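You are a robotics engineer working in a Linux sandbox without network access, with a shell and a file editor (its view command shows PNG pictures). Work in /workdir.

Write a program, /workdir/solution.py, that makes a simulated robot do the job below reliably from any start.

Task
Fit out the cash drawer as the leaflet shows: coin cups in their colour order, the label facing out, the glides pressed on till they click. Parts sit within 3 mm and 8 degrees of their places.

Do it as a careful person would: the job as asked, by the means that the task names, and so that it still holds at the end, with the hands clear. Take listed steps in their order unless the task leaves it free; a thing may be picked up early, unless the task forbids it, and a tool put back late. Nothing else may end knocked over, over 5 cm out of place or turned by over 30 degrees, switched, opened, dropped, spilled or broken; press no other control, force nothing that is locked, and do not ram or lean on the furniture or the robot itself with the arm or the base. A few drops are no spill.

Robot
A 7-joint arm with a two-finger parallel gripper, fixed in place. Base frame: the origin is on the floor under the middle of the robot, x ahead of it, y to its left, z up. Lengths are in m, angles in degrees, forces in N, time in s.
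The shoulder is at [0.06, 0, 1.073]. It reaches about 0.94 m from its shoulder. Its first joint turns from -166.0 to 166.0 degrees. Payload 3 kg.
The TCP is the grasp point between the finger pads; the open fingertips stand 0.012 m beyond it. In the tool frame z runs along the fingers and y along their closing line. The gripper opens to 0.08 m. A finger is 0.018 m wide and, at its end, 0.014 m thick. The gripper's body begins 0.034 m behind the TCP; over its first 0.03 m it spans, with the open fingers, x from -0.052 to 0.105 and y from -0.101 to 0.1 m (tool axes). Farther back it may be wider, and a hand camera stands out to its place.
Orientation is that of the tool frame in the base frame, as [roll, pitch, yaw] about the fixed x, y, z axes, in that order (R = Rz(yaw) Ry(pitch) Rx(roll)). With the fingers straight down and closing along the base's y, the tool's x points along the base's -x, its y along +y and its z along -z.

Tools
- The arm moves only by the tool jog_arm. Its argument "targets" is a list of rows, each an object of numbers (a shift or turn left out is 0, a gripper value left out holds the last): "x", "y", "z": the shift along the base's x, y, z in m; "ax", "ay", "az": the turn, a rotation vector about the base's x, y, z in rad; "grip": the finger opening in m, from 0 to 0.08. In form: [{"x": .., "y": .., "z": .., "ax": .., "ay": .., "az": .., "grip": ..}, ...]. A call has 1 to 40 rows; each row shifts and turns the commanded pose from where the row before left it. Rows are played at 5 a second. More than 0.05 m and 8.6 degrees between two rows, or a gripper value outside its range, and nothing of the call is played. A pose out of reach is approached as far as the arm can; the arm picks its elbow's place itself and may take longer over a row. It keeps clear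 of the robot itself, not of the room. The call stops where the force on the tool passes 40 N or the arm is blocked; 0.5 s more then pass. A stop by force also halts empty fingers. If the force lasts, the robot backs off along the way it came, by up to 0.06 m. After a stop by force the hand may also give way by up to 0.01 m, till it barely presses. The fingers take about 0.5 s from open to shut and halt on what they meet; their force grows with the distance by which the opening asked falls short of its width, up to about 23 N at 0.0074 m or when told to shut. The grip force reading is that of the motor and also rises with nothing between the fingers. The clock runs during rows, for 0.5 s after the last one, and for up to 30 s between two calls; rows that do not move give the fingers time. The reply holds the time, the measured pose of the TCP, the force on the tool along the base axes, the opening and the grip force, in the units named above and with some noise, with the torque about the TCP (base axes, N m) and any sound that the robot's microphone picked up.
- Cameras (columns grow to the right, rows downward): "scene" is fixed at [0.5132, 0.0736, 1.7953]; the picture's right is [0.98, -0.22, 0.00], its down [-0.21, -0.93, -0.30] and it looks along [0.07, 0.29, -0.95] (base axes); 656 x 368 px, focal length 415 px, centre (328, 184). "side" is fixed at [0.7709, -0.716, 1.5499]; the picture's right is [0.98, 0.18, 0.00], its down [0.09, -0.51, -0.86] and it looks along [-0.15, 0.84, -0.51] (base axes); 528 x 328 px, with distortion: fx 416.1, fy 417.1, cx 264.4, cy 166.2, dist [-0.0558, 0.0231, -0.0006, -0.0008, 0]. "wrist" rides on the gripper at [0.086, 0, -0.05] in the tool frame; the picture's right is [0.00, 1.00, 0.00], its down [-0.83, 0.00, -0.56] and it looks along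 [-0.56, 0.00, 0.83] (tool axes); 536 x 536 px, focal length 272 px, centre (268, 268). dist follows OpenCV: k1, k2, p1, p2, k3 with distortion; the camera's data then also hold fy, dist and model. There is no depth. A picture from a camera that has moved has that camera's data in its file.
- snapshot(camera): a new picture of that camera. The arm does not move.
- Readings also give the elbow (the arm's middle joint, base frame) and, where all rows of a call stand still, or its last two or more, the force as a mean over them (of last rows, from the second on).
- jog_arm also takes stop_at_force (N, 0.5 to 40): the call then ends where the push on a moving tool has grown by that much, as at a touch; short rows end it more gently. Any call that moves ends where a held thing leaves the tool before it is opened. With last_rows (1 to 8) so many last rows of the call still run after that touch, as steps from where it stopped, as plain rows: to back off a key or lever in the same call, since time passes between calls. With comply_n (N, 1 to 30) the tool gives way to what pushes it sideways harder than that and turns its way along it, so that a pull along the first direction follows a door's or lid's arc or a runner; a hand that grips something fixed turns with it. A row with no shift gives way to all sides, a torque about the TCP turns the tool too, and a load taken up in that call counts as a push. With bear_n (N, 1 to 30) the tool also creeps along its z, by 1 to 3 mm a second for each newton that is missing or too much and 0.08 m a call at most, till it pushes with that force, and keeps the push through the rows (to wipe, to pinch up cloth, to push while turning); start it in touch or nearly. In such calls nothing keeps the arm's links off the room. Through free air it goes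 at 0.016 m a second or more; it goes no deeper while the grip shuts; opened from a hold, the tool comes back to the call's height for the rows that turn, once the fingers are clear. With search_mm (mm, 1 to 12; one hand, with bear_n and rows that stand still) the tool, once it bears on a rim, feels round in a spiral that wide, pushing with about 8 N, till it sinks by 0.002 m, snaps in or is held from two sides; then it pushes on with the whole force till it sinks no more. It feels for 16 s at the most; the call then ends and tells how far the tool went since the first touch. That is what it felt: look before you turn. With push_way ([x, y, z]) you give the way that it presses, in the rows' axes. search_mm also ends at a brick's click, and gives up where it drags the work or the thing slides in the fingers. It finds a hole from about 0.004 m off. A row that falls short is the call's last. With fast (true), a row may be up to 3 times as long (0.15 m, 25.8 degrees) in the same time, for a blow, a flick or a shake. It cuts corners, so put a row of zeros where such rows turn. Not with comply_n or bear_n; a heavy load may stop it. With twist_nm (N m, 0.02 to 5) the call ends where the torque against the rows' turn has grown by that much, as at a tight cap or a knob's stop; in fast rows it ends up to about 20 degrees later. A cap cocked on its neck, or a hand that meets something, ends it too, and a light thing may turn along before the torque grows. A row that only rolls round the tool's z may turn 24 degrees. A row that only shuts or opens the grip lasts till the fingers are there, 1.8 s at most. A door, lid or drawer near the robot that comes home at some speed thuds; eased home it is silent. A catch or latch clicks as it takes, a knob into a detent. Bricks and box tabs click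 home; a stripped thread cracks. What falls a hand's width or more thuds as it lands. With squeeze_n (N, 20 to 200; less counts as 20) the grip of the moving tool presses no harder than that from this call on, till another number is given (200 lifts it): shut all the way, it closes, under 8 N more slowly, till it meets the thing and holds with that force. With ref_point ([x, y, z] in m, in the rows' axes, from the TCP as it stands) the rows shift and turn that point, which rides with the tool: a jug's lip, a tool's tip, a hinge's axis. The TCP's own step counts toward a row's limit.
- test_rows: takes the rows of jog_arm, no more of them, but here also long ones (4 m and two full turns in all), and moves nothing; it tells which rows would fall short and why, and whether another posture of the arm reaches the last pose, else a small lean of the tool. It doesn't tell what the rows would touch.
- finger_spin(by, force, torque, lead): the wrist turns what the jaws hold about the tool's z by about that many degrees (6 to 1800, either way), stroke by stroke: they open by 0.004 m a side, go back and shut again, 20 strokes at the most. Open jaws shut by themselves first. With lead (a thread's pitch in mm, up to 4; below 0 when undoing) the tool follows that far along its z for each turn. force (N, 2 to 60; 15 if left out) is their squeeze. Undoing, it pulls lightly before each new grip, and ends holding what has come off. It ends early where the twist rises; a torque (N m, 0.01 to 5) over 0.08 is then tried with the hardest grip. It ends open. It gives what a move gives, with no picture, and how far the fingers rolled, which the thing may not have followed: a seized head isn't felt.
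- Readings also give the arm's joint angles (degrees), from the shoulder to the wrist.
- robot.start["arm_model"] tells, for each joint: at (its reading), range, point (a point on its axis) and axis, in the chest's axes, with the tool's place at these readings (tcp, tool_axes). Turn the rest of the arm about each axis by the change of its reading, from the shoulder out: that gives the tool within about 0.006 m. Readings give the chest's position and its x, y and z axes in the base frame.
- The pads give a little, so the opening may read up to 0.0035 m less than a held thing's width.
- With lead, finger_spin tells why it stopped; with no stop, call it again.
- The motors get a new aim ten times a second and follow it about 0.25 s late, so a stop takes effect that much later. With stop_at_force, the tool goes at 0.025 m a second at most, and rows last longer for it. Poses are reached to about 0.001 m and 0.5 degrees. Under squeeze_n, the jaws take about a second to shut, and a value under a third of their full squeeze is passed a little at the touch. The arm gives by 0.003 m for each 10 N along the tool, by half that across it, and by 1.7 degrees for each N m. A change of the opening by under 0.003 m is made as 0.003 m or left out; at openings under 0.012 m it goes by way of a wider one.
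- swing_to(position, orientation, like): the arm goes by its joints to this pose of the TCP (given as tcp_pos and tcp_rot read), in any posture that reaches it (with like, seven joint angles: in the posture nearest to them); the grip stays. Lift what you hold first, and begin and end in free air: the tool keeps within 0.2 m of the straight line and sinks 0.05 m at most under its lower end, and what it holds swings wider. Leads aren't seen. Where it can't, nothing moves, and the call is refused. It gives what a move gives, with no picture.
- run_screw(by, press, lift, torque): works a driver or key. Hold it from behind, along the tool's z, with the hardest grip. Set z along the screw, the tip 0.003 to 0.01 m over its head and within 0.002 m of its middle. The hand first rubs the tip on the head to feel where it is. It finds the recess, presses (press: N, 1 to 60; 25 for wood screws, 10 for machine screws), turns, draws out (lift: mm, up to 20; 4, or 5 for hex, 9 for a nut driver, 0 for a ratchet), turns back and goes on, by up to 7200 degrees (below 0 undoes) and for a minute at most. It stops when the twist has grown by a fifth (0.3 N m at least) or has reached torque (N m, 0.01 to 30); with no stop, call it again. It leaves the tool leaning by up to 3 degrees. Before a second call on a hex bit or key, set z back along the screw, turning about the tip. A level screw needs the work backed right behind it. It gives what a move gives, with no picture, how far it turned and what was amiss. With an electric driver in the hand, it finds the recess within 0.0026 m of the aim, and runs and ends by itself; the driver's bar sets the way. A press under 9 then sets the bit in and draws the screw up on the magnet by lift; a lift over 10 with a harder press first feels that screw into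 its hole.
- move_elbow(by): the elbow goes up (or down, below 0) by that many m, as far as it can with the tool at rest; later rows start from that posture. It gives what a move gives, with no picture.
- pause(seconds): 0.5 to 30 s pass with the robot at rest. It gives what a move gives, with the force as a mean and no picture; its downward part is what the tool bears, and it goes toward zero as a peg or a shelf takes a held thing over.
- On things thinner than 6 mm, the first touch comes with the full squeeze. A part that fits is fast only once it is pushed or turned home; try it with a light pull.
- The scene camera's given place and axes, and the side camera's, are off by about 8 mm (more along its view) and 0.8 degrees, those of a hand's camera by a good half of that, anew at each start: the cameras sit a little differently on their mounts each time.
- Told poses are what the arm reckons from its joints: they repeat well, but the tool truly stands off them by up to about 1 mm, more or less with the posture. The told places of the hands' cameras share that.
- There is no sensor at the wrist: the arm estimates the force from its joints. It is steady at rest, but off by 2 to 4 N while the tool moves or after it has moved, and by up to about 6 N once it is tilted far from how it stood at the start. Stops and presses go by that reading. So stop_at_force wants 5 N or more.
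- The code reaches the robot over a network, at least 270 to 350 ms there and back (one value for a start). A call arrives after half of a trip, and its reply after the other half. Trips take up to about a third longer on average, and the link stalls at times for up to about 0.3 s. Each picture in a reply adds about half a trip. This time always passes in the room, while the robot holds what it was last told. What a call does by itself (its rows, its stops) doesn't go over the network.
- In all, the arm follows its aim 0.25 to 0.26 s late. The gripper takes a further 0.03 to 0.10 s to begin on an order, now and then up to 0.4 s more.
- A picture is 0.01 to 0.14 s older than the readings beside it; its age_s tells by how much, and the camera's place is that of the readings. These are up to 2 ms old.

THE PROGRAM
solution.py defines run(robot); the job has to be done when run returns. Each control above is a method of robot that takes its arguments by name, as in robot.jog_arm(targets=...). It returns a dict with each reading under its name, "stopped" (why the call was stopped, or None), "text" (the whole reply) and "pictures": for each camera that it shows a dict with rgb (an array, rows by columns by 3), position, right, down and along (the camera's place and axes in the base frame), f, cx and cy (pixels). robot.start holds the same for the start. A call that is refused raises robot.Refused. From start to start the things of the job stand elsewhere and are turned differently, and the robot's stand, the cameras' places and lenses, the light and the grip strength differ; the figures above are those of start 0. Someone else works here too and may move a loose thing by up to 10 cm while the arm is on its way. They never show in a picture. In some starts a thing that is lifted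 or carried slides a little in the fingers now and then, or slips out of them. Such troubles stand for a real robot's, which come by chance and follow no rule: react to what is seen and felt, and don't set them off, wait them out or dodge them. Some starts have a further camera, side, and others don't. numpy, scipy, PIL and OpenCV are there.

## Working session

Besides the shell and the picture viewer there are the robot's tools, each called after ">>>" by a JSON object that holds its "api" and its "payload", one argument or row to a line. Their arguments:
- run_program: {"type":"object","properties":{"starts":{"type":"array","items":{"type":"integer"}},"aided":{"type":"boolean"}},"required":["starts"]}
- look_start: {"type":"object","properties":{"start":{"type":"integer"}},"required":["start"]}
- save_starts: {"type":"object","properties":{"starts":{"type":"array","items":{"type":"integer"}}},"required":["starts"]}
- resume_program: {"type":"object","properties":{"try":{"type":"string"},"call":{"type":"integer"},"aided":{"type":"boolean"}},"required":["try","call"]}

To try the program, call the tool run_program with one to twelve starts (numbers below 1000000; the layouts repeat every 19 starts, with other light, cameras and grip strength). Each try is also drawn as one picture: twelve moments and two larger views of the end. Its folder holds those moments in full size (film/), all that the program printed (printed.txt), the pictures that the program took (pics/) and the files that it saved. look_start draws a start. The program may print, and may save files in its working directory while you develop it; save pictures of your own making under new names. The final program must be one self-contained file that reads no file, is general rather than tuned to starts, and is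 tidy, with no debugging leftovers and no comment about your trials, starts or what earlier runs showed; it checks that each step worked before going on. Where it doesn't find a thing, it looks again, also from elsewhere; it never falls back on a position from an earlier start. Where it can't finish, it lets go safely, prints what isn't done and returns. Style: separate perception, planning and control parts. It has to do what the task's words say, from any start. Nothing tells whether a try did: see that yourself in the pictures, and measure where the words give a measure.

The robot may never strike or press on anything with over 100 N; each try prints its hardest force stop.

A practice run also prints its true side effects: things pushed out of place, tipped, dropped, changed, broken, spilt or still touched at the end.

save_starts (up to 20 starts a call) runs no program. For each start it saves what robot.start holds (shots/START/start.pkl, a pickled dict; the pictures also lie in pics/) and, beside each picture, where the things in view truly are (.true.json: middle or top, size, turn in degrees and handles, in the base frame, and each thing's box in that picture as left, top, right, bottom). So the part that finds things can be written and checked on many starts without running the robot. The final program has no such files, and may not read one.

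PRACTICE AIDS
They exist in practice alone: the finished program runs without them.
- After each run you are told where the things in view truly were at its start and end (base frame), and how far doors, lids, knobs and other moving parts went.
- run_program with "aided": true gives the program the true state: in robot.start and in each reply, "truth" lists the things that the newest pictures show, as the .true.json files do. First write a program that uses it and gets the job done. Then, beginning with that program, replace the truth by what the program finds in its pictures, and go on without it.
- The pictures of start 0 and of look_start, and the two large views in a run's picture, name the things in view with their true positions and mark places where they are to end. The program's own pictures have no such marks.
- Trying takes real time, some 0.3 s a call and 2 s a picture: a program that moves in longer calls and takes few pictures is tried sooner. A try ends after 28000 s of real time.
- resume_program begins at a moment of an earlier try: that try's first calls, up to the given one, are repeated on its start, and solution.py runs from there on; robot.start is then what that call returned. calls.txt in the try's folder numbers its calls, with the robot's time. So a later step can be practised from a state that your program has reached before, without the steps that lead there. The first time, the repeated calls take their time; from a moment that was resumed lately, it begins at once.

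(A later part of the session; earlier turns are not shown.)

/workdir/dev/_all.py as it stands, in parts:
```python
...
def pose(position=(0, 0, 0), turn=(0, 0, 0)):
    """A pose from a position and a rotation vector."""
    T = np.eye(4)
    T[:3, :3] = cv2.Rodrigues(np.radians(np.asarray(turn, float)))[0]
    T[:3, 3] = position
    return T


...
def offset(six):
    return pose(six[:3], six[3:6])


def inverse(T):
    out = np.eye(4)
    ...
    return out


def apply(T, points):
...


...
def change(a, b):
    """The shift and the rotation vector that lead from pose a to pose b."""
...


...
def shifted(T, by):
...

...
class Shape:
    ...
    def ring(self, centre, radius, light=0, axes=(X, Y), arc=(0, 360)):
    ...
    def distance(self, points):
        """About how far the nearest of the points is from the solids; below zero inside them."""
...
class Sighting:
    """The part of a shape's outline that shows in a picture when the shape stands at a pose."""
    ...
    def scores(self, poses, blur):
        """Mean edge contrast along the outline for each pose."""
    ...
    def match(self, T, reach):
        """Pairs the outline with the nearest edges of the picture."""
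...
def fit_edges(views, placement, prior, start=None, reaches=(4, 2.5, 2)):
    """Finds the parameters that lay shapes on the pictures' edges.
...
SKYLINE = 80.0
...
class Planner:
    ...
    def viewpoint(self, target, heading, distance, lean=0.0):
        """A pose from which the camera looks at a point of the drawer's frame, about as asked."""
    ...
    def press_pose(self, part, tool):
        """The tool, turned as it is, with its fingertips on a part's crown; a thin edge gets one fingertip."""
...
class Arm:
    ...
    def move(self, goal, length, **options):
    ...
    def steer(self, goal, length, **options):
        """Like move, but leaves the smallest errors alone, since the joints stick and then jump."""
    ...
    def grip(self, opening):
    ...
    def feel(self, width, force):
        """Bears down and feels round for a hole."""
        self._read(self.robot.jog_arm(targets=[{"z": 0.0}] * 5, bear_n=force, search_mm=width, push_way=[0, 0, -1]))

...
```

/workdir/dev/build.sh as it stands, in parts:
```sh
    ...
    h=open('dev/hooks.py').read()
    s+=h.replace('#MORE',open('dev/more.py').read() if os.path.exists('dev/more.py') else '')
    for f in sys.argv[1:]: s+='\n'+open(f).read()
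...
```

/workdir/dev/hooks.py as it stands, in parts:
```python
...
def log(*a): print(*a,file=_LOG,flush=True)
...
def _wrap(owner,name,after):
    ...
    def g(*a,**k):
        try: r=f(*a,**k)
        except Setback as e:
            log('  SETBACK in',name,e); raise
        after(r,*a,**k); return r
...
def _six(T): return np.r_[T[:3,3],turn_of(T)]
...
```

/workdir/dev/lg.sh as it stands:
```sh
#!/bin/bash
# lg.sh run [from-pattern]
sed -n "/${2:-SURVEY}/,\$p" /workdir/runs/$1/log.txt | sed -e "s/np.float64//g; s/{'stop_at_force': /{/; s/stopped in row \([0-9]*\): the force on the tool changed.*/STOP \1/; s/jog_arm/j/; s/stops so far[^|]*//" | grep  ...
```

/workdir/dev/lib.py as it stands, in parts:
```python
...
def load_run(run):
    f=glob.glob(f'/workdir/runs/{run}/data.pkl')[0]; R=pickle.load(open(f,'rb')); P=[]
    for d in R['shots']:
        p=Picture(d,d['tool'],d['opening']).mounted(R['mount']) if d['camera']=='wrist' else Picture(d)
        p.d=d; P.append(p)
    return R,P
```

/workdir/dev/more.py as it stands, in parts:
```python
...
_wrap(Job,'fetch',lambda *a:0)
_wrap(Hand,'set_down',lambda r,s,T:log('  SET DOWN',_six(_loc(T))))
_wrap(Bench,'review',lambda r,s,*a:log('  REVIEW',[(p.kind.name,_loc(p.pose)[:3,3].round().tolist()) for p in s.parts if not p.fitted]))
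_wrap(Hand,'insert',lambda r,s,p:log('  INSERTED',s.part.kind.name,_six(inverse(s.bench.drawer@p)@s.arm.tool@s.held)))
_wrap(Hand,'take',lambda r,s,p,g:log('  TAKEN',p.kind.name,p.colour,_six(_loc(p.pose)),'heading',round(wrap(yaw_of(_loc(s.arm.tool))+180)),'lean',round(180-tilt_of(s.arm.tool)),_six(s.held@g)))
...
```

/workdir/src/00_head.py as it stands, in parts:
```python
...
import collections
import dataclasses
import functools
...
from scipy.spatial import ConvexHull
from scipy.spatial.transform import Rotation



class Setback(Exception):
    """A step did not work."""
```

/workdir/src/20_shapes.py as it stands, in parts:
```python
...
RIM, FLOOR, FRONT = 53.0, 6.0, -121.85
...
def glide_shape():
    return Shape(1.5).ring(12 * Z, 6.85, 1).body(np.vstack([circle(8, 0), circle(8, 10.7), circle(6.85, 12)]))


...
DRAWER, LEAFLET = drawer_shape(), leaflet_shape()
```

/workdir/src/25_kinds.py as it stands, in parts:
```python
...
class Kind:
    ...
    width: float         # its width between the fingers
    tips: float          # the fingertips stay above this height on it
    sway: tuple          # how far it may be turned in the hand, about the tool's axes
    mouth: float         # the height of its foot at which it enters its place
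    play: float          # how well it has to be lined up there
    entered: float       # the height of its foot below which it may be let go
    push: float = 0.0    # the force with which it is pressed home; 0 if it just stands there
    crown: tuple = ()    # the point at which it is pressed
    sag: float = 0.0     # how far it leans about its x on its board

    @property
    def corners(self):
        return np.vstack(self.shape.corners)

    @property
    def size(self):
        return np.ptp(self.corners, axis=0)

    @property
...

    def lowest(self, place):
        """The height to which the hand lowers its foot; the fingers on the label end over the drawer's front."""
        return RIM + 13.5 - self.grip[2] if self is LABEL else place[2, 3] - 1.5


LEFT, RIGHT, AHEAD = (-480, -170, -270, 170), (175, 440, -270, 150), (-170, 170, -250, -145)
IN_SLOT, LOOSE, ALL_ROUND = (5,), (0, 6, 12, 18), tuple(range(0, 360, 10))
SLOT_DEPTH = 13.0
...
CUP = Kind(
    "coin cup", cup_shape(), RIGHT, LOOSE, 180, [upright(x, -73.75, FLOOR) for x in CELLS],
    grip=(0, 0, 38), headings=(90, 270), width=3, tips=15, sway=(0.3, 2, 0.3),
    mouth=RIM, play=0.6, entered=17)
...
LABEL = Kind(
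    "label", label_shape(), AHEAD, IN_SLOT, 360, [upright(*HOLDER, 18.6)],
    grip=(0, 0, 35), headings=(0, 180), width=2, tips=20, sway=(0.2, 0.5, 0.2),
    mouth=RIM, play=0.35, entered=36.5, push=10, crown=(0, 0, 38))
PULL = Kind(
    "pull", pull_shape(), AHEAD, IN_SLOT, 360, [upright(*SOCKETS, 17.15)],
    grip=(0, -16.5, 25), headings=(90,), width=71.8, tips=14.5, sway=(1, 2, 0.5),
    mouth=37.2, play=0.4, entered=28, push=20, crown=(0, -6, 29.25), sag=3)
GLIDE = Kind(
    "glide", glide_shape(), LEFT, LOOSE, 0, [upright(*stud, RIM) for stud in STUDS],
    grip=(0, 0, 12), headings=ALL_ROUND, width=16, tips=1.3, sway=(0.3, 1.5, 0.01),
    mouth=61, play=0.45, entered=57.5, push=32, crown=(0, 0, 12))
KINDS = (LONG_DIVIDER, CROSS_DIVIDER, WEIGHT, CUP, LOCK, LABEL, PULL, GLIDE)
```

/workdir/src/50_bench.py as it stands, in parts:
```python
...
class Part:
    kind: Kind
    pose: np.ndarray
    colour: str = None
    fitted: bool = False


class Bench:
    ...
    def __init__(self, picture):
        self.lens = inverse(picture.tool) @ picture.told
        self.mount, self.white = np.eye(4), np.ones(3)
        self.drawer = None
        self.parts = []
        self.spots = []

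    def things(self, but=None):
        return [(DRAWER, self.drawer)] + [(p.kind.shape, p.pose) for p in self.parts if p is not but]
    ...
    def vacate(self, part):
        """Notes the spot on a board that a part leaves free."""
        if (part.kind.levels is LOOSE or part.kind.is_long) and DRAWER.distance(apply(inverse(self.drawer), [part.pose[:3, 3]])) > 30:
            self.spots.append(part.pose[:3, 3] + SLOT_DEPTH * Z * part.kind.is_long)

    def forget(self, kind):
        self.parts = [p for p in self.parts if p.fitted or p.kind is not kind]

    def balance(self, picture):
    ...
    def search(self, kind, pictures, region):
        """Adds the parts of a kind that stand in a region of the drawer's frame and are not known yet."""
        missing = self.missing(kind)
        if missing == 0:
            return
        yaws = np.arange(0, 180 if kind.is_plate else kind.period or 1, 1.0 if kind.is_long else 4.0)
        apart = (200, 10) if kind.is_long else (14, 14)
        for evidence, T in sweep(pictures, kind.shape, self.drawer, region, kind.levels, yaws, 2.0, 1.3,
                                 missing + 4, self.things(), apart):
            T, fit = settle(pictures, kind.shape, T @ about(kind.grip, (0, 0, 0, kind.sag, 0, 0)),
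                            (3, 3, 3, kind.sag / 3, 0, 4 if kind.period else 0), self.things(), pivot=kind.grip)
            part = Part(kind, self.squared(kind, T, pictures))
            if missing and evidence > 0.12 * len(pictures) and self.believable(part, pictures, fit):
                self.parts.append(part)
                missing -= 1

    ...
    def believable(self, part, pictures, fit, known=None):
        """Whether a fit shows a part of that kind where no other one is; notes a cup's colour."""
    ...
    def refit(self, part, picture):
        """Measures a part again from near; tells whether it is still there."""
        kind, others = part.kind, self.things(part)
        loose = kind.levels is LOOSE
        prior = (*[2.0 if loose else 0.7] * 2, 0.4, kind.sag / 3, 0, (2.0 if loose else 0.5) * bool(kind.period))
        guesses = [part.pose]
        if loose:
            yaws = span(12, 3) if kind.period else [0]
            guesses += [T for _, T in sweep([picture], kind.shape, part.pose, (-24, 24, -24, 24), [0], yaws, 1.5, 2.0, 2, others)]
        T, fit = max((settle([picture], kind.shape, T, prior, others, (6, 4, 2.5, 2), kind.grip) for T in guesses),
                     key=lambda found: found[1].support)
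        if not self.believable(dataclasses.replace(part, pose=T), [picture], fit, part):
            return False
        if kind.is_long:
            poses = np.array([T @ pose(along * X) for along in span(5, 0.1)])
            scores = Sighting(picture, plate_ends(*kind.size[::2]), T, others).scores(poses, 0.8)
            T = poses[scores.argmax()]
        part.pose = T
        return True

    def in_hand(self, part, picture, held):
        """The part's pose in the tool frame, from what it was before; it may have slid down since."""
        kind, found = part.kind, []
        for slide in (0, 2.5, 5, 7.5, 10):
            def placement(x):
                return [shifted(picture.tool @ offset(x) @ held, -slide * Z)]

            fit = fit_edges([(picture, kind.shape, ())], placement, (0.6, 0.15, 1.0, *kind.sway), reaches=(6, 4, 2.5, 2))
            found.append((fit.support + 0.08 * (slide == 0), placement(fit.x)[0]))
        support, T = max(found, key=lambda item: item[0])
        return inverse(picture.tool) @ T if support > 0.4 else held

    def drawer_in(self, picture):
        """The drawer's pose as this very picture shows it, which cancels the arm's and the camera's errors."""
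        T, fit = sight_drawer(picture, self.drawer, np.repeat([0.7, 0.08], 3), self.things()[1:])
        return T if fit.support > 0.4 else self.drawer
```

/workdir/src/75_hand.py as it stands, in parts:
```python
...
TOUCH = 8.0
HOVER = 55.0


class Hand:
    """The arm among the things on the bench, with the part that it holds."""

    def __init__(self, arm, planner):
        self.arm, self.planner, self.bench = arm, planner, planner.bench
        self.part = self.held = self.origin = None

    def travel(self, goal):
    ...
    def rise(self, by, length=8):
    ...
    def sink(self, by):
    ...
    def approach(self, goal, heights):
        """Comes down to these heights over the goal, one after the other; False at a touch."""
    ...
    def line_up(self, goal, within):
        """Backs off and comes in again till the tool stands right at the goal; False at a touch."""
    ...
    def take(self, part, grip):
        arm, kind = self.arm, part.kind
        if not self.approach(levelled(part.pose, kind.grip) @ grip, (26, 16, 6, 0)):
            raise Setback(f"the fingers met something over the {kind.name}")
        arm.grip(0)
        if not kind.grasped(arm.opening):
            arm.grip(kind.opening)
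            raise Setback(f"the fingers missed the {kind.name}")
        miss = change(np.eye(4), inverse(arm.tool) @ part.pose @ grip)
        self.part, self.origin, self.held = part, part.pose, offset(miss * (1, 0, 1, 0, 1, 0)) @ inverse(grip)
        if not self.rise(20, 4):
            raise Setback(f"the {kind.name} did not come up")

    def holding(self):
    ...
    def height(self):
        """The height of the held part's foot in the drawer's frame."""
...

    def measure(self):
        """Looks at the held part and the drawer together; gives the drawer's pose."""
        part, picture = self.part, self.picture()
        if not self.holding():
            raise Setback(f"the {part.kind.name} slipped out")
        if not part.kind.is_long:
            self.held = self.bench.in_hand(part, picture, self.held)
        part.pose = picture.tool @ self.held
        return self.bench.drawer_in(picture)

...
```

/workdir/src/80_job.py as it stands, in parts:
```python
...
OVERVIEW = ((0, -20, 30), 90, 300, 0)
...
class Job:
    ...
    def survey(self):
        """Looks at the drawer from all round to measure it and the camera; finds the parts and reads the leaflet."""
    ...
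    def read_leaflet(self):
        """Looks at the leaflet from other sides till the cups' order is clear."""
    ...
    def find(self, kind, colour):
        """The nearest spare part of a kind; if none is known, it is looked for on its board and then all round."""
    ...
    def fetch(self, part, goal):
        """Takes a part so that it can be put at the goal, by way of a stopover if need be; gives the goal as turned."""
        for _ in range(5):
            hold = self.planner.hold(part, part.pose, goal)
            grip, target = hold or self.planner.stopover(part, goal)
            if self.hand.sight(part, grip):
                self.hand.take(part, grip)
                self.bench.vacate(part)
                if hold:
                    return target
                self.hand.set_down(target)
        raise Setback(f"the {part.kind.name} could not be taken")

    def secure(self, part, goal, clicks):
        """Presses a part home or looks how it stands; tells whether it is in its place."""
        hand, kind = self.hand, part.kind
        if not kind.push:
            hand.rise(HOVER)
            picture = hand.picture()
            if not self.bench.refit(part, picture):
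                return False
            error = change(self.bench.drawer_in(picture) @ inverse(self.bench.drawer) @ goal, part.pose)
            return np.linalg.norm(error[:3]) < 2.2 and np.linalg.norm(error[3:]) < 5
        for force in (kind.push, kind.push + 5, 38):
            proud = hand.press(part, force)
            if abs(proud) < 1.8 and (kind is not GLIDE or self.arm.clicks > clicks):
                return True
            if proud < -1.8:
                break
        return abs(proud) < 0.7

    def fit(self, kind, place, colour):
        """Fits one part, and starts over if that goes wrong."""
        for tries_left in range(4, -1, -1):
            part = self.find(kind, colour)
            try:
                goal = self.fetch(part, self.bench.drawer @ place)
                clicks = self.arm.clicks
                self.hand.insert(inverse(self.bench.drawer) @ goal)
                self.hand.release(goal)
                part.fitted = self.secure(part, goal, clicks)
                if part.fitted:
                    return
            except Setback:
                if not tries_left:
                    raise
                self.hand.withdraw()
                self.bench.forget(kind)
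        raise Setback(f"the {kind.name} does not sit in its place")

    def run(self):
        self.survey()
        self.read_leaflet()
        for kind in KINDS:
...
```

```bash
cd /workdir && python - <<'E'
import re
def sub(f,a,b):
    s=open(f).read(); assert s.count(a)==1,(f,a,s.count(a)); open(f,'w').write(s.replace(a,b))
sub('src/00_head.py','import Rotation\n\n\n\nclass','import Rotation\n\n\nclass')
sub('src/20_shapes.py','ring(12 * Z, 6.85, 1)','ring(12 * Z, 6.85)')
# bench
f='src/50_bench.py'
sub(f,'''    colour: str = None
    fitted: bool = False
''','''    colour: str = None
    fitted: bool = False
    home: np.ndarray = None    # where it can be put back
''')
sub(f,'''        self.spots = []
''','''        self.spots = []
        self.misses = []
''')
sub(f,'''        """Notes the spot on a board that a part leaves free."""
        if (part.kind.levels is LOOSE or part.kind.is_long) and DRAWER.distance(apply(inverse(self.drawer), [part.pose[:3, 3]])) > 30:
            self.spots.append(part.pose[:3, 3] + SLOT_DEPTH * Z * part.kind.is_long)

    def forget(self, kind):
        self.parts = [p for p in self.parts if p.fitted or p.kind is not kind]
''','''        """Notes the spot that a part leaves free."""
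        on_board = DRAWER.distance(apply(inverse(self.drawer), [part.pose[:3, 3]])) > 30
        if on_board or part.home is None:
            part.home = part.pose
        if on_board and (part.kind.levels is LOOSE or part.kind.is_long):
            self.spots.append(part.pose[:3, 3] + SLOT_DEPTH * Z * part.kind.is_long)

    def doubt(self, part):
        """Forgets the spare parts of its kind, and notes that this one gave trouble where it seemed to be."""
        self.misses.append((part.kind, part.pose[:3, 3]))
        self.parts = [p for p in self.parts if p.fitted or p.kind is not part.kind]
''')
sub(f,'''            if missing and evidence > 0.12 * len(pictures) and self.believable(part, pictures, fit):
''','''            misses = sum(k is kind and np.linalg.norm(at - T[:3, 3]) < 8 for k, at in self.misses)
            if missing and misses < 3 and evidence > 0.12 * len(pictures) and self.believable(part, pictures, fit):
''')
sub(f,'''        if kind.is_long:
            poses''','''        if kind.is_plate:
            poses''')
s=open(f).read(); a=s.index('    def in_hand'); b=s.index('    def drawer_in')
open(f,'w').write(s[:a]+'''    def in_hand(self, part, picture, held):
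        """The part's pose in the tool frame, from what it was before; it may have slid down since."""
        kind = part.kind

        def evidence(slide):
            T = shifted(picture.tool @ held, -slide * Z)
            return Sighting(picture, kind.shape, T).scores(T[None], 1.0)[0] + 0.04 * (abs(slide) <= 1)

        def placement(x):
            return [shifted(picture.tool @ offset(x) @ held, -slide * (slide > 1) * Z)]

        slide = 0 if kind.is_plate else max(np.arange(-1, 14, 0.5), key=evidence)
        prior = (0.1, 0.15, 0.1) if kind.is_plate else (0.6, 0.15, 1.0)
        fit = fit_edges([(picture, kind.shape, ())], placement, (*prior, *kind.sway), reaches=(6, 4, 2.5, 2))
        return inverse(picture.tool) @ placement(fit.x)[0] if fit.support > 0.4 else held

'''+s[b:])
# kinds
f='src/25_kinds.py'
sub(f,'''
    def lowest(self, place):
        """The height to which the hand lowers its foot; the fingers on the label end over the drawer's front."""
        return RIM + 13.5 - self.grip[2] if self is LABEL else place[2, 3] - 1.5
''','')
sub(f,'''    sag: float = 0.0     # how far it leans about its x on its board
''','''    sag: float = 0.0     # how far it leans about its x on its board
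    lowest: float = 0.0  # the height of its foot at which the fingers come down on the drawer
''')
sub(f,'entered=36.5, push=10, crown=(0, 0, 38))','entered=35.5, push=10, crown=(0, 0, 38), lowest=RIM + 13.5 - 35)')
# hand
f='src/75_hand.py'
sub(f,'''HOVER = 55.0
''','''HOVER = 55.0

# How a part is offered to its place, round by round: the gap at which it is lined up, and the sidesteps tried.
OFFERS = [(2, [(0, 0)]),
          (5, [(0, 0), (0.8, 0), (-0.8, 0), (0, 0.7), (0, -0.7)]),
          (9, [(0, 0), (0.8, 0.7), (-0.8, 0.7), (0.8, -0.7), (-0.8, -0.7), (1.6, 0), (-1.6, 0), (0, 1.4), (0, -1.4)])]
''')
sub(f,'self.part = self.held = self.origin = None','self.part = self.held = None')
sub(f,'''        self.part, self.origin, self.held = part, part.pose, offset(miss * (1, 0, 1, 0, 1, 0)) @ inverse(grip)
''','''        self.part, self.held = part, offset(miss * (1, 0, 1, 0, 1, 0)) @ inverse(grip)
        self.bench.vacate(part)
''')
s=open(f).read(); a=s.index('    def measure')
open(f,'w').write(s[:a]+'''    def confirm_hold(self):
        name = self.part.kind.name
        if not self.holding():
            raise Setback(f"the {name} slipped out")

    def measure(self):
        """Looks at the held part and the drawer together; gives the drawer's pose."""
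        part, picture = self.part, self.picture()
        self.confirm_hold()
        if not part.kind.is_long:
            self.held = self.bench.in_hand(part, picture, self.held)
        part.pose = picture.tool @ self.held
        return self.bench.drawer_in(picture)

    def lower(self, goal, mouth, entered, lowest=0.0):
        """Lowers the held part toward a pose, and tries round it till its foot has come below entered."""
        kind, place = self.part.kind, inverse(self.bench.drawer) @ goal
        entry, lowest = shifted(place, (mouth - place[2, 3]) * Z), max(lowest, place[2, 3] - 1.5)
        for gap, sidesteps in OFFERS:
            self.travel(self.bench.drawer @ shifted(entry, (max(0.0, RIM - mouth) + 14) * Z) @ inverse(self.held))
            drawer = self.measure()
            for x, y in sidesteps:
                tool = drawer @ shifted(entry, (x, y, gap)) @ inverse(self.held)
                if self.approach(tool, (5, 0)) and self.line_up(tool, kind.play):
                    self.sink(self.height() - lowest)
                if self.height() > entered and gap > 5 and x == y == 0 and not kind.is_plate:
                    self.arm.feel(3.0, 10)
                    self.sink(self.height() - lowest)
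                self.confirm_hold()
                if self.height() < entered:
                    return
                self.rise(mouth + gap + 7 - self.height(), 3)
        raise Setback(f"the {kind.name} does not go in")

    def insert(self, goal):
        """Puts the held part into its place in the drawer and lets go."""
        kind = self.part.kind
        self.lower(goal, kind.mouth, kind.entered, kind.lowest)
        self.release(goal)

    def set_down(self, spot):
        """Stands the held part on a board, or in its slot there, and lets go."""
        level = spot[2, 3] - self.bench.drawer[2, 3]
        self.lower(spot, level + SLOT_DEPTH, level + 9)
        self.release(spot)

    def release(self, at):
        self.arm.grip(self.part.kind.opening)
        self.part.pose, self.part = at, None
        self.rise(30)

    def press(self, part, force):
        """Presses on a part with the fingertips; gives how far it then stands above its place."""
        arm, tool = self.arm, self.planner.press_pose(part, self.arm.tool)
        arm.grip(50 if part.kind is PULL else 0)
        arm.move(shifted(tool, (arm.tool[2, 3] - tool[2, 3]) * Z), 8)
        if self.approach(tool, (14,)):
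            arm.steer(shifted(tool, -(force / 2 + 4) * Z), 1.2, stop_at_force=force)
        else:
            arm.move(shifted(arm.tool, (tool[2, 3] - 6 - arm.tool[2, 3]) * Z), 1.2, stop_at_force=force)
        proud = arm.tool[2, 3] - tool[2, 3] - 0.8
        self.rise(25)
        return proud

    def withdraw(self):
        """Puts back what it holds, and comes up clear of everything."""
        if self.holding():
            self.set_down(self.part.home)
        self.rise(max(0.0, self.bench.drawer[2, 3] + SKYLINE + 30 - self.arm.tool[2, 3]))
''')
# job
f='src/80_job.py'
sub(f,'''                self.bench.vacate(part)
''','')
s=open(f).read(); a=s.index('    def secure')
open(f,'w').write(s[:a]+'''    def secure(self, part, goal, clicks):
        """Presses a part home or looks how it stands; tells whether it is in its place."""
        hand, kind = self.hand, part.kind
        if not kind.push:
            hand.rise(HOVER - 30)
            picture = hand.picture()
            if not self.bench.refit(part, picture):
                return False
            error = change(self.bench.drawer_in(picture) @ inverse(self.bench.drawer) @ goal, part.pose)
            return np.linalg.norm(error[:2]) < 3 and abs(error[2]) < 2.5 and np.linalg.norm(error[3:]) < 6
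        for force in (kind.push, kind.push + 5, min(2 * kind.push, 38)):
            proud = hand.press(part, force)
            if abs(proud) < 1.8 and (kind is not GLIDE or self.arm.clicks > clicks):
                return True
            if not -1.8 < proud < 14:
                break
        return abs(proud) < 0.7

    def fit(self, kind, place, colour):
        """Fits one part, and starts over if that goes wrong."""
        for tries_left in range(5, -1, -1):
            part = self.find(kind, colour)
            try:
                goal = self.fetch(part, self.bench.drawer @ place)
                clicks = self.arm.clicks
                self.hand.insert(goal)
                part.fitted = self.secure(part, goal, clicks)
                if part.fitted:
                    return
            except Setback:
                if not tries_left:
                    raise
                self.hand.withdraw()
                self.bench.doubt(part)
        raise Setback(f"the {kind.name} does not sit in its place")

    def run(self):
        self.survey()
        self.read_leaflet()
        for kind in KINDS:
            for i, place in enumerate(kind.places):
                self.fit(kind, place, self.order[i] if kind is CUP else None)
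        self.hand.travel(self.planner.viewpoint(*OVERVIEW))

    def give_up(self):
        """Lets go of what the hand holds, if need be just where a touch bears it, and backs away."""
        hand = self.hand
        if self.bench.drawer is None:
            return
        try:
            hand.withdraw()
        except Setback:
            if hand.holding():
                hand.sink(hand.height())
                hand.release(self.arm.tool @ hand.held)
            hand.rise(SKYLINE)

    def undone(self):
        counts = {kind: len(kind.places) - sum(p.kind is kind and p.fitted for p in self.bench.parts) for kind in KINDS}
        return ", ".join(f"{count} {kind.name}{'s' * (count > 1)}" for kind, count in counts.items() if count)


def run(robot):
    job = Job(robot)
    try:
        job.run()
    except (Setback, robot.Refused) as trouble:
        print(f"Stopped: {trouble}.")
        with contextlib.suppress(robot.Refused):
            job.give_up()
    print(f"Not fitted: {job.undone()}." if job.undone() else "The drawer is fitted out.")
''')
sub('src/00_head.py','import dataclasses','import contextlib\nimport dataclasses')
sub('dev/more.py',"_wrap(Hand,'insert',lambda r,s,p:log('  INSERTED',s.part.kind.name,_six(inverse(s.bench.drawer@p)@s.arm.tool@s.held)))","_wrap(Hand,'lower',lambda r,s,p,*a:log('  INSERTED',s.part.kind.name,_six(inverse(p)@s.arm.tool@s.held)))")
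E
cat > dev/sm.py <<'E'
import sys,re,glob
# sm.py runprefix : one line per anomaly
for d in sorted(glob.glob('/workdir/runs/'+sys.argv[1]+'*'),key=lambda s:int(s.split('start')[-1])):
    L=open(d+'/log.txt').read().split('\n'); name=d.split('/')[-1]; out=[]; kind=''; blocked=0; call=''; pr=[]; t=0
    for l in L:
        m=re.match(r'\[(\d+)\]',l)
        if m: call=m.group(1)
        m=re.search(r' t=([\d.]+)',l)
        if m: t=float(m.group(1))
        if 'TAKEN' in l: kind=l.split('TAKEN ')[1].split(' [')[0].replace(' None',''); blocked=0; c0=call
        if l.startswith('[') and "'stop_at_force': 8" in l and 'force on the tool' in l: blocked+=1
        if 'search_mm' in l: out.append(f'{call}:feel {kind}')
        if 'INSERTED' in l and blocked>(1 if 'label' not in l else 0): out.append(f'{call}:{kind} {blocked} touches')
        if 'SETBACK in' in l and not re.search('in (fetch|set_down) ',l) or 'in fetch' in l and 'gripped' in l: out.append(f'{call}:'+l.split('SETBACK in ')[1])
        if 'left the tool' in l: out.append(f'{call}:SLIP {kind} '+l.split('F [')[0].split('  ')[-1])
        if 'passed its limit' in l or 'blocked' in l: out.append(f'{call}:HARD '+l.split('|')[-1][:70])
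        if 'SECURE' in l and 'False' in l: out.append(f'{call}:'+l.strip()[:70])
        if 'SET DOWN' in l: out.append(f'{call}:stopover')
        if 'in_hand' in l:
            v=[float(x) for x in re.search(r'in_hand \[(.*?)\]',l).group(1).split()]
            if abs(v[2])>1.6: out.append(f'{call}:slide {kind} {v[2]} '+l.split(']',2)[-1][-42:])
        if 'PRESSED' in l: pr.append(float(l.split()[-1]))
        if 'heard' in l and 'snap' not in l: out.append(f'{call}:'+l[l.index('heard'):][:30])
        if 'SURVEY' in l and not l.endswith('19'): out.append(l.strip())
        if 'Traceback' in l: out.append('CRASH')
    snaps=sum('heard: snap' in l for l in L)
    print(name,f'calls {call} t {t:.0f} snaps {snaps} presses {len(pr)} [{min(pr or [0])},{max(pr or [0])}]',open(d+'/printed.txt').read().strip()[-160:].replace('\n',' '))
    for o in out: print('     ',o)
E
python dev/sm.py 015 | cut -c1-170 | head -70; dev/build.sh
```

```text
015_start0 calls 521 t 1048 snaps 2 presses 9 [-0.46,0.59]     ~^^^^^^^^   File "solution.py", line 1291, in take     raise Setback(f"the fingers missed the {kind.name}")
      198:slide note weight -2.44  est-true [-1.41 -0.76 -2.17] tilt 0
      202:stopover
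      247:feel coin cup yellow
      248:coin cup yellow 2 touches
      252:SECURE coin cup False [ 2.25  3.07 -0.83 -0.   -0.    0.6 ]
      421:sight the glide is not where it was
      455:sight the glide is not where it was
      473:take the fingers missed the glide
      485:sight the glide is not where it was
      503:take the fingers missed the glide
      521:take the fingers missed the glide
      CRASH
015_start4 calls 544 t 1095 snaps 4 presses 11 [-1.26,-0.41] 
      218:SECURE note weight False [ 0.24 -0.1  -0.34  0.    0.   -1.3 ]
      242:feel note weight
      243:note weight 2 touches
      247:SECURE note weight False [ 0.99  0.3  -0.21  0.    0.   -0.98]
      270:note weight 2 touches
      322:SLIP coin cup red 69.66] 
      322:take the coin cup did not come up
      387:HARD  stopped in row 22: the force on the tool passed its limit at 40 N (th
      464:sight the glide is not where it was
015_start20 calls 382 t 810 snaps 0 presses 8 [-0.56,27.68] n.py", line 1122, in stopover     raise Setback(f"the {part.kind.name} can't be gripped where it is") <run_pat
      320:slide label -4.75  est-true [ 0.01  0.49 -4.58] tilt 0
      333:feel label
      343:feel label
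      344:label 5 touches
      358:HARD  stopped in row 2: the force on the tool passed its limit at 48 N (the
      360:SECURE label False [0. 0. 0. 0. 0. 0.]
      360:fetch the label can't be gripped where it is
      363:heard: thud, thud, thud | stop
      368:fetch the label can't be gripped where it is
      375:fetch the label can't be gripped where it is
      382:fetch the label can't be gripped where it is
      CRASH
015_start21 calls 480 t 1012 snaps 4 presses 11 [0.19,0.87] 
      205:stopover
      355:feel label
      356:label 2 touches
015_start22 calls 580 t 1212 snaps 4 presses 11 [-0.05,0.84] 
      108:cross divider 2 touches
      138:cross divider 2 touches
      176:slide note weight -1.64  est-true [ 0.46 -1.04 -2.29] tilt 4
      224:note weight 2 touches
      250:SECURE coin cup False [ 0.33  2.77 -0.53  0.   -0.    0.11]
      262:slide coin cup yellow 2.16  est-true [ 0.18 -0.36  0.19] tilt 0
      335:take the fingers missed the lock
      423:take the fingers missed the glide
      467:SLIP glide [ 6.33 28.57 93.65] 
      467:travel the arm was stopped on its way
      467:insert the arm was stopped on its way
      569:feel glide
      570:glide 2 touches
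015_start25 calls 458 t 958 snaps 0 presses 8 [0.35,26.79]  ~^^^^^^^^   File "solution.py", line 1281, in sight     raise Setback(f"the {kind.name} is not where it was") 
      209:stopover
      234:feel note weight
      235:note weight 2 touches
      239:SECURE note weight False [-0.39  0.58  0.04  0.    0.   -0.18]
      374:slide label -5.2  est-true [-1.24 -0.6  -6.88] tilt 0
      387:feel label
      388:label 2 touches
      397:HARD  stopped in row 2: the force on the tool passed its limit at 41 N (the
      403:HARD  stopped in row 3: the force on the tool passed its limit at 41 N (the
      404:SECURE label False [0. 0. 0. 0. 0. 0.]
      404:fetch the label can't be gripped where it is
      407:heard: thud, thud | stops so f
      434:sight the label is not where it was
      446:sight the label is not where it was
      458:sight the label is not where it was
1642 lines
```

```bash
cd /workdir && c() { dev/lg.sh $1 | awk -v a="[$2]" -v b="[$3]" '$1==a{p=1} p{print} $1==b{exit}' | cut -c1-175; echo; }; c 015_start4 378 392; c 015_start22 326 347; c 015_start22 414 426;  c 015_start22 460 500
```

```text
[378] j 1  [ 110.03 -194.94   48.66] F [0.8, -0.2, 1.9] op 0.0034 
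[379] j 5  [ 110.1  -195.01   68.46] F [1.1, 0.4, -0.8] op 0.0034 
  TAKEN lock None [ 110.23 -194.8     5.23   -0.     -0.      0.01] heading 0 lean 0 [-0.2   0.    0.43  0.   -0.    0.  ]
[380] j 9  [  89.47 -110.74  109.66] F [1.1, -1.3, 1.5] op 0.0034 
[382] pic 59 t=777.5 q=[23.2, 11.0, 8.1, 143.5, -3.7, 25.8, 79.1]
  in_hand [ 0.38  0.27 -0.06  0.09 -0.27 -0.05] [((0.91), 50), ((0.43), 33), ((0.44), 34), ((0.44), 38), ((0.35), 37)] est-true [-0.5   1.23  0.31] tilt 1
  drawer_in [ 0.67 -0.25 -0.02] [-0.   -0.06  0.  ] 0.75 185
[383] j 5 {8.0} [  90.61 -110.6   103.86] F [0.6, -1.2, -0.2] op 0.0034 
[384] j 5 {8.0} [  90.18 -110.88   98.66] F [1.4, -1.1, 0.7] op 0.0034 
[385] j 3 {8.0} [  89.83 -111.24   98.26] F [1.1, -0.9, 0.7] op 0.0034 
[386] j 3 {8.0} [  90.04 -111.45   97.96] F [0.1, -1.0, 0.5] op 0.0034 
[387] j 22 {8.0} [  89.9  -111.45   66.66] F [0.4, -1.7, 1.5] op 0.0037 | stopped in row 22: the force on the tool passed its limit at 40 N (the readings are from after the st
  INSERTED lock [ 0.37 -0.31  0.16  0.19 -0.07  0.09]
[388] j 1  [  89.97 -111.38   66.66] F [1.1, -1.4, 0.2] op 0.0146 
[389] j 4  [  90.18 -111.59   97.26] F [0.3, -1.2, 0.8] op 0.0146 
[390] j 1  [  90.25 -111.38   97.26] F [0.4, -1.1, 0.6] op 0.0 
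[391] j 1  [  89.25 -116.47   97.06] F [2.0, -0.6, 1.0] op 0.0 
[392] j 27 {20} [  89.11 -115.9    79.06] F [1.8, -0.9, 0.9] op 0.0 | STOP 23

[326] pic 51 t=697.0 q=[18.6, 25.7, 8.4, 121.9, -7.2, 34.2, -12.7]
  refit coin cup True [ 0.26 -1.04 -0.39 -0.    0.    0.06] [((0.95), 140), ((0.95), 140), ((0.74), 90)] est-true [ 0.28  0.95 -1.14] tilt 0
  drawer_in [-0.03  0.24 -0.09] [ 0.02 -0.01  0.03] 0.98 444
  SECURE coin cup True [ 0.26 -1.04 -0.39 -0.    0.    0.06]
[327] j 13  [ 110.92 -195.01  103.75] F [-0.1, 2.3, -1.8] op 0.0149 
[329] pic 52 t=702.8 q=[29.2, 10.6, -6.7, 145.9, 3.5, 23.5, 64.4]
  refit lock True [ 0.23  0.11  0.05  0.    0.   -0.14] [((0.95), 175)] est-true [ 0.63 -0.   -0.5 ] tilt 0
[330] j 6 {8.0} [ 110.29 -195.08   74.35] F [-2.8, 0.9, 0.1] op 0.0149 
[331] j 5 {8.0} [ 110.22 -194.58   64.45] F [-1.8, 0.7, -0.4] op 0.0149 
[332] j 4 {8.0} [ 110.22 -194.3    53.85] F [-3.0, 0.9, 0.9] op 0.0149 
[333] j 5 {8.0} [ 109.93 -194.72   47.15] F [-2.3, 1.1, 0.6] op 0.0149 
[334] j 1  [ 109.93 -194.58   47.25] F [-2.3, 1.1, 0.6] op 0.013 
[335] j 1  [ 110.   -194.65   47.25] F [-2.3, 1.1, 0.5] op 0.0152 
  SETBACK in take the fingers missed the lock
  SETBACK in fetch the fingers missed the lock
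[336] j 8  [ 109.72 -194.79  110.15] F [-1.9, 0.1, -1.1] op 0.0152 
[337] j 14  [  -0.11 -219.69  212.95] F [-0.4, 0.5, -3.2] op 0.0152 
[338] j 1  [  -0.25 -219.83  213.05] F [0.2, 0.7, -3.1] op 0.08 
[340] pic 53 t=722.5 q=[35.1, -6.8, 1.0, 143.3, -2.4, 58.3, -7.5]
[341] j 14  [  22.46 -197.    214.65] F [-3.3, 1.2, -0.1] op 0.08 
[343] pic 54 t=727.9 q=[37.7, -10.2, -1.4, 150.2, -23.8, 40.2, -80.6]
  REVIEW [('label', [-110.0, -195.0, 5.0]), ('pull', [0.0, -186.0, 5.0]), ('glide', [-364.0, 18.0, 18.0]), ('glide', [-267.0, 72.0, 18.0]), ('glide', [-377.0, -104.0, 18.0]), 
[344] j 26  [ 110.64 -193.03  102.95] F [-3.0, 1.0, 0.0] op 0.08 
[345] j 1  [ 110.64 -193.03  103.05] F [-2.9, 1.1, -0.3] op 0.0146 
[347] pic 55 t=741.7 q=[32.3, 11.1, -9.5, 145.2, 4.6, 24.2, 63.7]

[414] j 12  [-370.59 -153.14   85.85] F [-2.6, 1.2, -1.3] op 0.0499 
[415] j 1  [-370.66 -153.35   86.05] F [-2.1, 1.6, -0.9] op 0.026 
[417] pic 61 t=877.1 q=[55.2, 26.3, 21.9, 125.8, -18.7, 31.1, 16.4]
  refit glide True [-0.03  0.63  0.03 -0.   -0.    0.  ] [((0.88), 68), ((0.88), 68)] est-true [ 0.66  0.94 -0.53] tilt 0
[418] j 6 {8.0} [-370.8  -151.94   57.15] F [-3.6, 1.7, 0.4] op 0.026 
[419] j 5 {8.0} [-370.31 -152.29   47.85] F [-1.2, 0.9, 0.4] op 0.026 
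[420] j 5 {8.0} [-370.38 -152.36   37.15] F [-1.2, 0.5, 1.9] op 0.026 
[421] j 4 {8.0} [-370.17 -152.58   31.25] F [-2.1, -0.2, 1.4] op 0.026 
[422] j 1  [-370.17 -152.58   30.95] F [-1.7, 0.2, 1.2] op 0.0 
[423] j 1  [-370.17 -152.58   30.95] F [-1.5, 0.3, 1.1] op 0.026 
  SETBACK in take the fingers missed the glide
  SETBACK in fetch the fingers missed the glide
[424] j 10  [-370.31 -152.43  110.25] F [-1.8, 0.5, -2.0] op 0.026 
[425] j 5  [-324.3   -72.42  214.05] F [-2.2, 1.0, -0.4] op 0.026 
[426] j 1  [-324.51  -72.49  213.85] F [-2.2, 0.9, -0.3] op 0.0794 

[460] pic 66 t=960.4 q=[54.1, 32.0, 22.0, 116.1, -20.3, 35.5, 14.7]
  refit glide True [ 0.    0.32 -0.   -0.   -0.   -0.  ] [((0.94), 72), ((0.94), 72)] est-true [-221.51 -184.02  -35.56] tilt 0
[461] j 6 {8.0} [-376.43 -102.86   56.45] F [-2.1, 0.5, 1.0] op 0.026 
[462] j 5 {8.0} [-377.7  -103.29   47.75] F [-2.5, 2.0, 0.3] op 0.026 
[463] j 5 {8.0} [-376.29 -103.29   37.35] F [-2.5, 1.5, -0.1] op 0.026 
[464] j 5 {8.0} [-376.43 -103.57   31.45] F [-2.2, 2.8, 0.2] op 0.026 
[465] j 1  [-376.5  -103.64   31.35] F [-2.2, 2.6, 0.3] op 0.0152 
[466] j 5  [-377.07 -104.21   51.05] F [-1.3, 1.0, -2.5] op 0.0152 
  TAKEN glide None [-377.   -103.38   18.     -0.     -0.     -0.  ] heading 120 lean 0 [-0.47  0.    0.06 -0.    0.1  -0.  ]
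[467] j 32  [ 6.33 28.57 93.65] F [-3.1, 1.9, -1.2] op 0.0 stopped in row 23: the held thing left the tool; the commanded pose is now the measured one
  SETBACK in travel the arm was stopped on its way
  SETBACK in insert the arm was stopped on its way
[468] j 3  [  6.26  29.21 109.25] F [-1.5, 0.5, -3.4] op 0.0 
[469] j 10  [-324.37  -72.63  214.55] F [-1.8, 2.2, -0.4] op 0.0 
[470] j 1  [-324.37  -73.05  214.45] F [0.0, 1.5, 0.3] op 0.08 
[472] pic 67 t=984.1 q=[47.7, 25.4, 23.7, 101.8, -3.6, 68.4, 27.4]
[473] j 14  [-302.51  -49.52  214.45] F [-2.4, 1.4, -1.9] op 0.08 
[475] pic 68 t=989.6 q=[43.1, 25.1, 31.3, 104.9, -29.2, 63.9, -47.0]
  REVIEW [('glide', [-364.0, 17.0, 18.0]), ('glide', [-267.0, 72.0, 18.0])]
[476] j 10  [-363.07   17.76   87.15] F [-2.0, 0.4, -1.4] op 0.08 
[477] j 1  [-363.     17.83   86.95] F [-1.9, 0.5, -1.2] op 0.0257 
[479] pic 69 t=1000.3 q=[52.3, 46.5, 21.3, 89.6, -20.7, 48.1, 6.4]
  refit glide True [-0.32  0.71  0.01 -0.   -0.    0.  ] [((0.88), 66), ((0.88), 66), ((0.21), 16)] est-true [-208.36  -62.6   -35.54] tilt 0
[480] j 6 {8.0} [-363.77   18.19   56.65] F [-0.7, 1.0, 1.4] op 0.0257 
[481] j 4 {8.0} [-363.91   18.19   47.65] F [-3.7, 1.1, -0.1] op 0.0257 
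[482] j 4 {8.0} [-363.84   17.97   37.15] F [-2.8, 1.9, 0.8] op 0.0257 
[483] j 4 {8.0} [-363.84   17.97   31.45] F [-0.8, 1.3, 0.8] op 0.0257 
[484] j 1  [-363.84   17.97   31.45] F [-0.7, 1.4, 0.7] op 0.0149 
[485] j 5  [-363.35   18.47   51.35] F [-1.7, 1.3, -2.0] op 0.0149 
  TAKEN glide None [-363.85   18.04   18.01   -0.     -0.     -0.  ] heading 120 lean 0 [-0.06  0.    0.14  0.   -0.3  -0.  ]
[486] j 30  [155.49  78.62  88.35] F [-3.2, 0.9, 1.7] op 0.0149 
[488] pic 70 t=1019.1 q=[21.4, 49.7, 7.6, 80.2, -7.4, 50.8, 5.9]
  in_hand [-0.01  0.14  0.06  0.71  0.38  0.  ] [((0.55), 29), ((0.6), 32), ((0.57), 32), ((0.38), 23), ((0.37), 22)] est-true [311.08  -1.94  21.41] tilt 0
  drawer_in [-0.13 -0.49  0.51] [-0.02 -0.01  0.04] 0.99 180
[489] j 5 {8.0} [155.85  78.97  81.65] F [-2.9, 1.7, 1.5] op 0.0149 
[490] j 5 {8.0} [155.07  79.75  76.85] F [-1.8, 1.1, 2.2] op 0.0149 
[491] j 8 {8.0} [155.14  80.53  67.55] F [-2.0, 0.8, 6.4] op 0.0149 
  INSERTED glide [-0.31  0.4   1.17  0.31  0.27  0.06]
[492] j 1  [155.14  80.53  67.65] F [-2.3, -0.8, 1.7] op 0.026 
[493] j 4  [155.    79.68  91.65] F [-1.2, 2.3, -1.5] op 0.026 
[494] j 1  [155.    79.82  91.65] F [-1.3, 2.3, -1.5] op 0.0 
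[495] j 1  [154.86  79.54  95.35] F [-2.6, 0.2, -2.4] op 0.0 
[496] j 32 {32} [154.86  79.26  78.25] F [-4.7, -0.6, 4.4] op 0.0 heard: snap | STOP 28
[497] j 4  [154.93  79.04 102.05] F [-2.2, 1.5, -1.8] op 0.0 
  PRESSED glide 32 0.45
  SECURE glide True [0. 0. 0. 0. 0. 0.]
[498] j 12  [-266.87   71.73   86.35] F [-2.4, 0.1, -1.2] op 0.0 
[499] j 1  [-266.44   71.73   86.45] F [-2.4, 0.1, -1.7] op 0.026 
[501] pic 71 t=1046.2 q=[52.4, 47.5, 10.9, 85.0, -10.5, 48.7, 42.0]
  refit glide True [ 0.13  0.89  0.03  0.   -0.    0.  ] [((0.86), 66), ((0.86), 66)] est-true [-111.05   -7.71  -35.52] tilt 0
[502] j 6 {8.0} [-266.3    72.29   56.95] F [-2.6, -1.2, 0.6] op 0.026 
[503] j 5 {8.0} [-266.65   73.21   46.95] F [-2.9, -0.2, 1.7] op 0.026 
[504] j 5 {8.0} [-266.37   73.35   38.35] F [-1.3, 0.9, 0.2] op 0.026 
[505] j 5 {8.0} [-267.22   72.79   30.85] F [-3.5, 1.6, 2.7] op 0.026 
[506] j 1  [-267.22   72.79   30.85] F [-3.0, 1.4, 2.0] op 0.0152 
[507] j 5  [-267.43   72.72   50.85] F [-1.4, 0.9, -2.1] op 0.0152 
  TAKEN glide None [-266.54   72.93   18.03   -0.     -0.      0.  ] heading 70 lean 0 [-0.36  0.   -0.48  0.   -0.2   0.  ]
[508] j 13  [-155.02  -76.2    88.15] F [-0.7, 1.0, -0.4] op 0.0152 
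[510] pic 72 t=1062.3 q=[36.1, 24.4, 17.1, 127.5, -14.4, 30.0, 9.1]
  in_hand [ 0.32  0.16 -0.95  1.31 -0.57  0.  ] [((0.81), 44), ((0.78), 42), ((0.41), 23), ((0.5), 30), ((0.47), 28)] est-true [   0.56 -156.38   20.83] tilt 0
  drawer_in [ 0.25  0.69 -0.29] [ 0.03 -0.02  0.  ] 0.92 260
[511] j 4 {8.0} [-155.16  -76.34   81.45] F [-0.5, 1.4, 0.1] op 0.0152 
[512] j 4 {8.0} [-155.02  -76.34   76.05] F [-1.2, 2.0, 0.5] op 0.0152 
[513] j 8 {8.0} [-155.23  -75.98   67.25] F [-2.4, 1.8, 2.6] op 0.0152 
  INSERTED glide [ 0.62  1.04  0.47  0.31 -0.1   0.16]
[514] j 1  [-154.95  -76.69   66.35] F [-2.0, 0.3, 1.9] op 0.026 
[515] j 4  [-155.23  -76.55   94.35] F [-3.1, 0.7, -2.1] op 0.026 
[516] j 1  [-155.3   -76.48   94.25] F [-2.8, 0.5, -2.1] op 0.0 
[517] j 1  [-154.81  -77.54   95.25] F [-4.4, 0.8, -1.6] op 0.0 
[518] j 32 {32} [-154.81  -77.4    78.05] F [-3.5, -1.5, 1.0] op 0.0 heard: snap | STOP 26
[519] j 4  [-154.03  -77.89  102.15] F [-2.4, -0.3, -1.4] op 0.0 
  PRESSED glide 32 0.22
  SECURE glide True [0. 0. 0. 0. 0. 0.]
[520] j 6  [-324.58  -73.12  214.85] F [-1.2, 1.9, -0.2] op 0.0 
[521] j 1  [-325.01  -72.98  214.55] F [-1.5, 0.5, 0.0] op 0.08 
[523] pic 73 t=1086.2 q=[46.9, 25.9, 24.7, 101.2, -4.1, 69.2, 27.6]
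[524] j 14  [-303.64  -48.81  214.35] F [-3.3, 0.5, -0.5] op 0.08 
[526] pic 74 t=1091.8 q=[42.3, 25.6, 32.3, 104.5, -29.5, 64.3, -46.4]
  REVIEW []
[527] j 14  [-298.79   17.94  213.75] F [-0.1, 1.3, -0.6] op 0.08 
[529] pic 75 t=1102.2 q=[48.8, 39.7, 20.6, 78.3, -7.7, 78.4, 23.9]
[530] j 14  [-277.56   40.41  214.35] F [-3.3, -0.9, -1.4] op 0.08 
[532] pic 76 t=1107.6 q=[44.5, 38.0, 28.4, 84.6, -32.7, 71.1, -52.7]
  REVIEW []
[533] j 14  [-299.33 -171.57  214.15] F [-1.0, 0.4, 0.0] op 0.08 
[535] pic 77 t=1117.5 q=[42.5, 8.9, 28.7, 125.0, 2.4, 60.6, 24.7]
[536] j 14  [-277.96 -149.38  214.05] F [-3.2, -0.4, 0.4] op 0.08 
[538] pic 78 t=1123.1 q=[40.4, 7.8, 33.1, 127.6, -21.4, 55.2, -47.6]
  REVIEW []
[539] j 14  [  0.46  17.33 214.85] F [-2.7, 0.3, -0.1] op 0.08 
[541] pic 79 t=1133.7 q=[28.7, 31.2, 12.8, 90.3, -7.9, 74.3, -1.5]
[542] j 14  [ 22.11  41.08 214.75] F [-2.7, 0.7, -1.1] op 0.08 
[544] pic 80 t=1139.2 q=[21.7, 28.0, 21.6, 99.8, -30.4, 56.6, -76.4]
  REVIEW [('glide', [-24.0, 18.0, 12.0])]
[545] j 26  [-25.85  17.77  80.55] F [-2.5, 0.1, -1.5] op 0.08 
[546] j 1  [-25.63  17.7   80.55] F [-2.5, 0.0, -1.7] op 0.0264 
[548] pic 81 t=1153.2 q=[41.6, 35.2, -0.4, 107.7, 0.2, 37.3, 76.3]
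  refit glide True [-1.86 -0.06 -0.4   0.    0.   -0.  ] [((0.89), 67), ((0.89), 67)] est-true [129.35 -62.6  -41.95] tilt 0
[549] j 6 {8.0} [-25.42  18.76  50.65] F [-3.6, 0.7, 1.8] op 0.0264 
[550] j 5 {8.0} [-26.62  18.55  41.25] F [-2.8, 2.2, 0.2] op 0.0264 
[551] j 5 {8.0} [-26.2   17.84  30.85] F [-2.2, 2.4, -0.4] op 0.0264 
[552] j 4 {8.0} [-26.06  17.99  25.05] F [-2.0, 1.3, 0.4] op 0.0264 
[553] j 1  [-26.06  17.84  24.95] F [-1.7, 1.3, 0.3] op 0.0152 
[554] j 5  [-25.99  17.77  44.75] F [-1.7, 0.7, -2.4] op 0.0152 
  TAKEN glide None [-26.14  18.04  11.6    0.    -0.    -0.  ] heading 10 lean 0 [ 0.05  0.    0.05  0.   -0.   -0.  ]
[555] j 15  [156.11 -75.96  88.85] F [-1.3, 2.8, 2.5] op 0.0152 
[557] pic 82 t=1169.7 q=[13.7, 28.0, 8.5, 119.6, -6.7, 32.9, 1.8]
  in_hand [ 0.08 -0.15 -1.25 -0.05 -0.    0.  ] [((0.83), 45), ((0.85), 47), ((0.32), 18), ((0.39), 24), ((0.55), 35)] est-true [ 311.48 -156.72   20.5 ] tilt 0
  drawer_in [ 0.1   0.24 -0.16] [ 0.01 -0.01  0.03] 0.99 221
[558] j 5 {8.0} [155.19 -76.17  82.55] F [-1.1, 0.2, 1.2] op 0.0152 
[559] j 5 {8.0} [155.4  -76.1   77.45] F [-2.1, -0.6, 1.2] op 0.0152 
[560] j 3 {8.0} [155.05 -76.87  76.85] F [0.0, -0.8, -1.0] op 0.0152 
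[561] j 8 {8.0} [155.05 -76.73  76.75] F [-1.3, 0.0, 0.4] op 0.0152 STOP 5
[562] j 2  [155.12 -77.09  81.45] F [-3.3, 2.0, -2.0] op 0.0152 
[563] j 3  [154.69 -76.24  90.05] F [-0.5, 0.4, 0.7] op 0.0152 
[565] pic 83 t=1181.3 q=[14.0, 27.8, 8.3, 119.7, -7.0, 33.2, 2.2]
  in_hand [ 0.32 -0.03 -0.31 -0.08  0.25  0.  ] [((0.84), 46), ((0.89), 49), ((0.5), 30), ((0.42), 27), ((0.42), 27)] est-true [ 310.79 -157.39   21.19] tilt 0
  drawer_in [-0.03  0.22 -0.27] [ 0.01 -0.    0.03] 0.99 222
[566] j 5 {8.0} [154.76 -76.59  82.55] F [-1.8, -1.2, 1.0] op 0.0152 
[567] j 5 {8.0} [154.98 -76.66  77.75] F [-1.6, 0.8, 1.0] op 0.0152 
[568] j 8 {8.0} [155.05 -76.17  76.45] F [-2.9, 1.3, 0.9] op 0.0152 STOP 4
[569] j 5 {'bear_n': 10, 'search_mm': 2.0, 'push_way': [0, 0, -1]} [153.98 -78.22  68.55] F [-1.6, 0.9, 0.2] op 0.0152 the tool went since the first touch: [-0.0022, -0.0006, 
[570] j 2 {8.0} [153.98 -78.22  68.55] F [-3.7, 0.4, 4.9] op 0.0152 
  INSERTED glide [-1.33  0.09  0.65 -0.07 -0.15  0.07]
[571] j 1  [154.06 -78.29  68.35] F [-2.6, 1.2, 0.1] op 0.026 
[572] j 4  [154.27 -77.93  93.05] F [-1.7, -0.2, -2.5] op 0.026 
[573] j 1  [154.27 -77.79  93.05] F [-1.5, -0.3, -2.6] op 0.0 
[574] j 1  [154.69 -76.66  95.05] F [-3.1, -0.6, -2.5] op 0.0 
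[575] j 32 {32} [154.62 -76.73  78.05] F [-5.3, 0.3, 5.0] op 0.0 STOP 26
[576] j 4  [154.62 -76.73 101.55] F [-1.7, -0.9, -1.1] op 0.0 
  PRESSED glide 32 0.25
  SECURE glide True [0. 0. 0. 0. 0. 0.]
[577] j 6  [   0.1  -103.02  229.25] F [-1.4, -1.0, -0.9] op 0.0 
[578] j 1  [   0.32 -103.23  228.75] F [-1.1, -0.5, -0.5] op 0.0797 
[580] pic 84 t=1211.9 q=[18.7, 2.6, 18.8, 132.0, -1.2, 45.4, -6.7]
cpu 102.35079056000001
```

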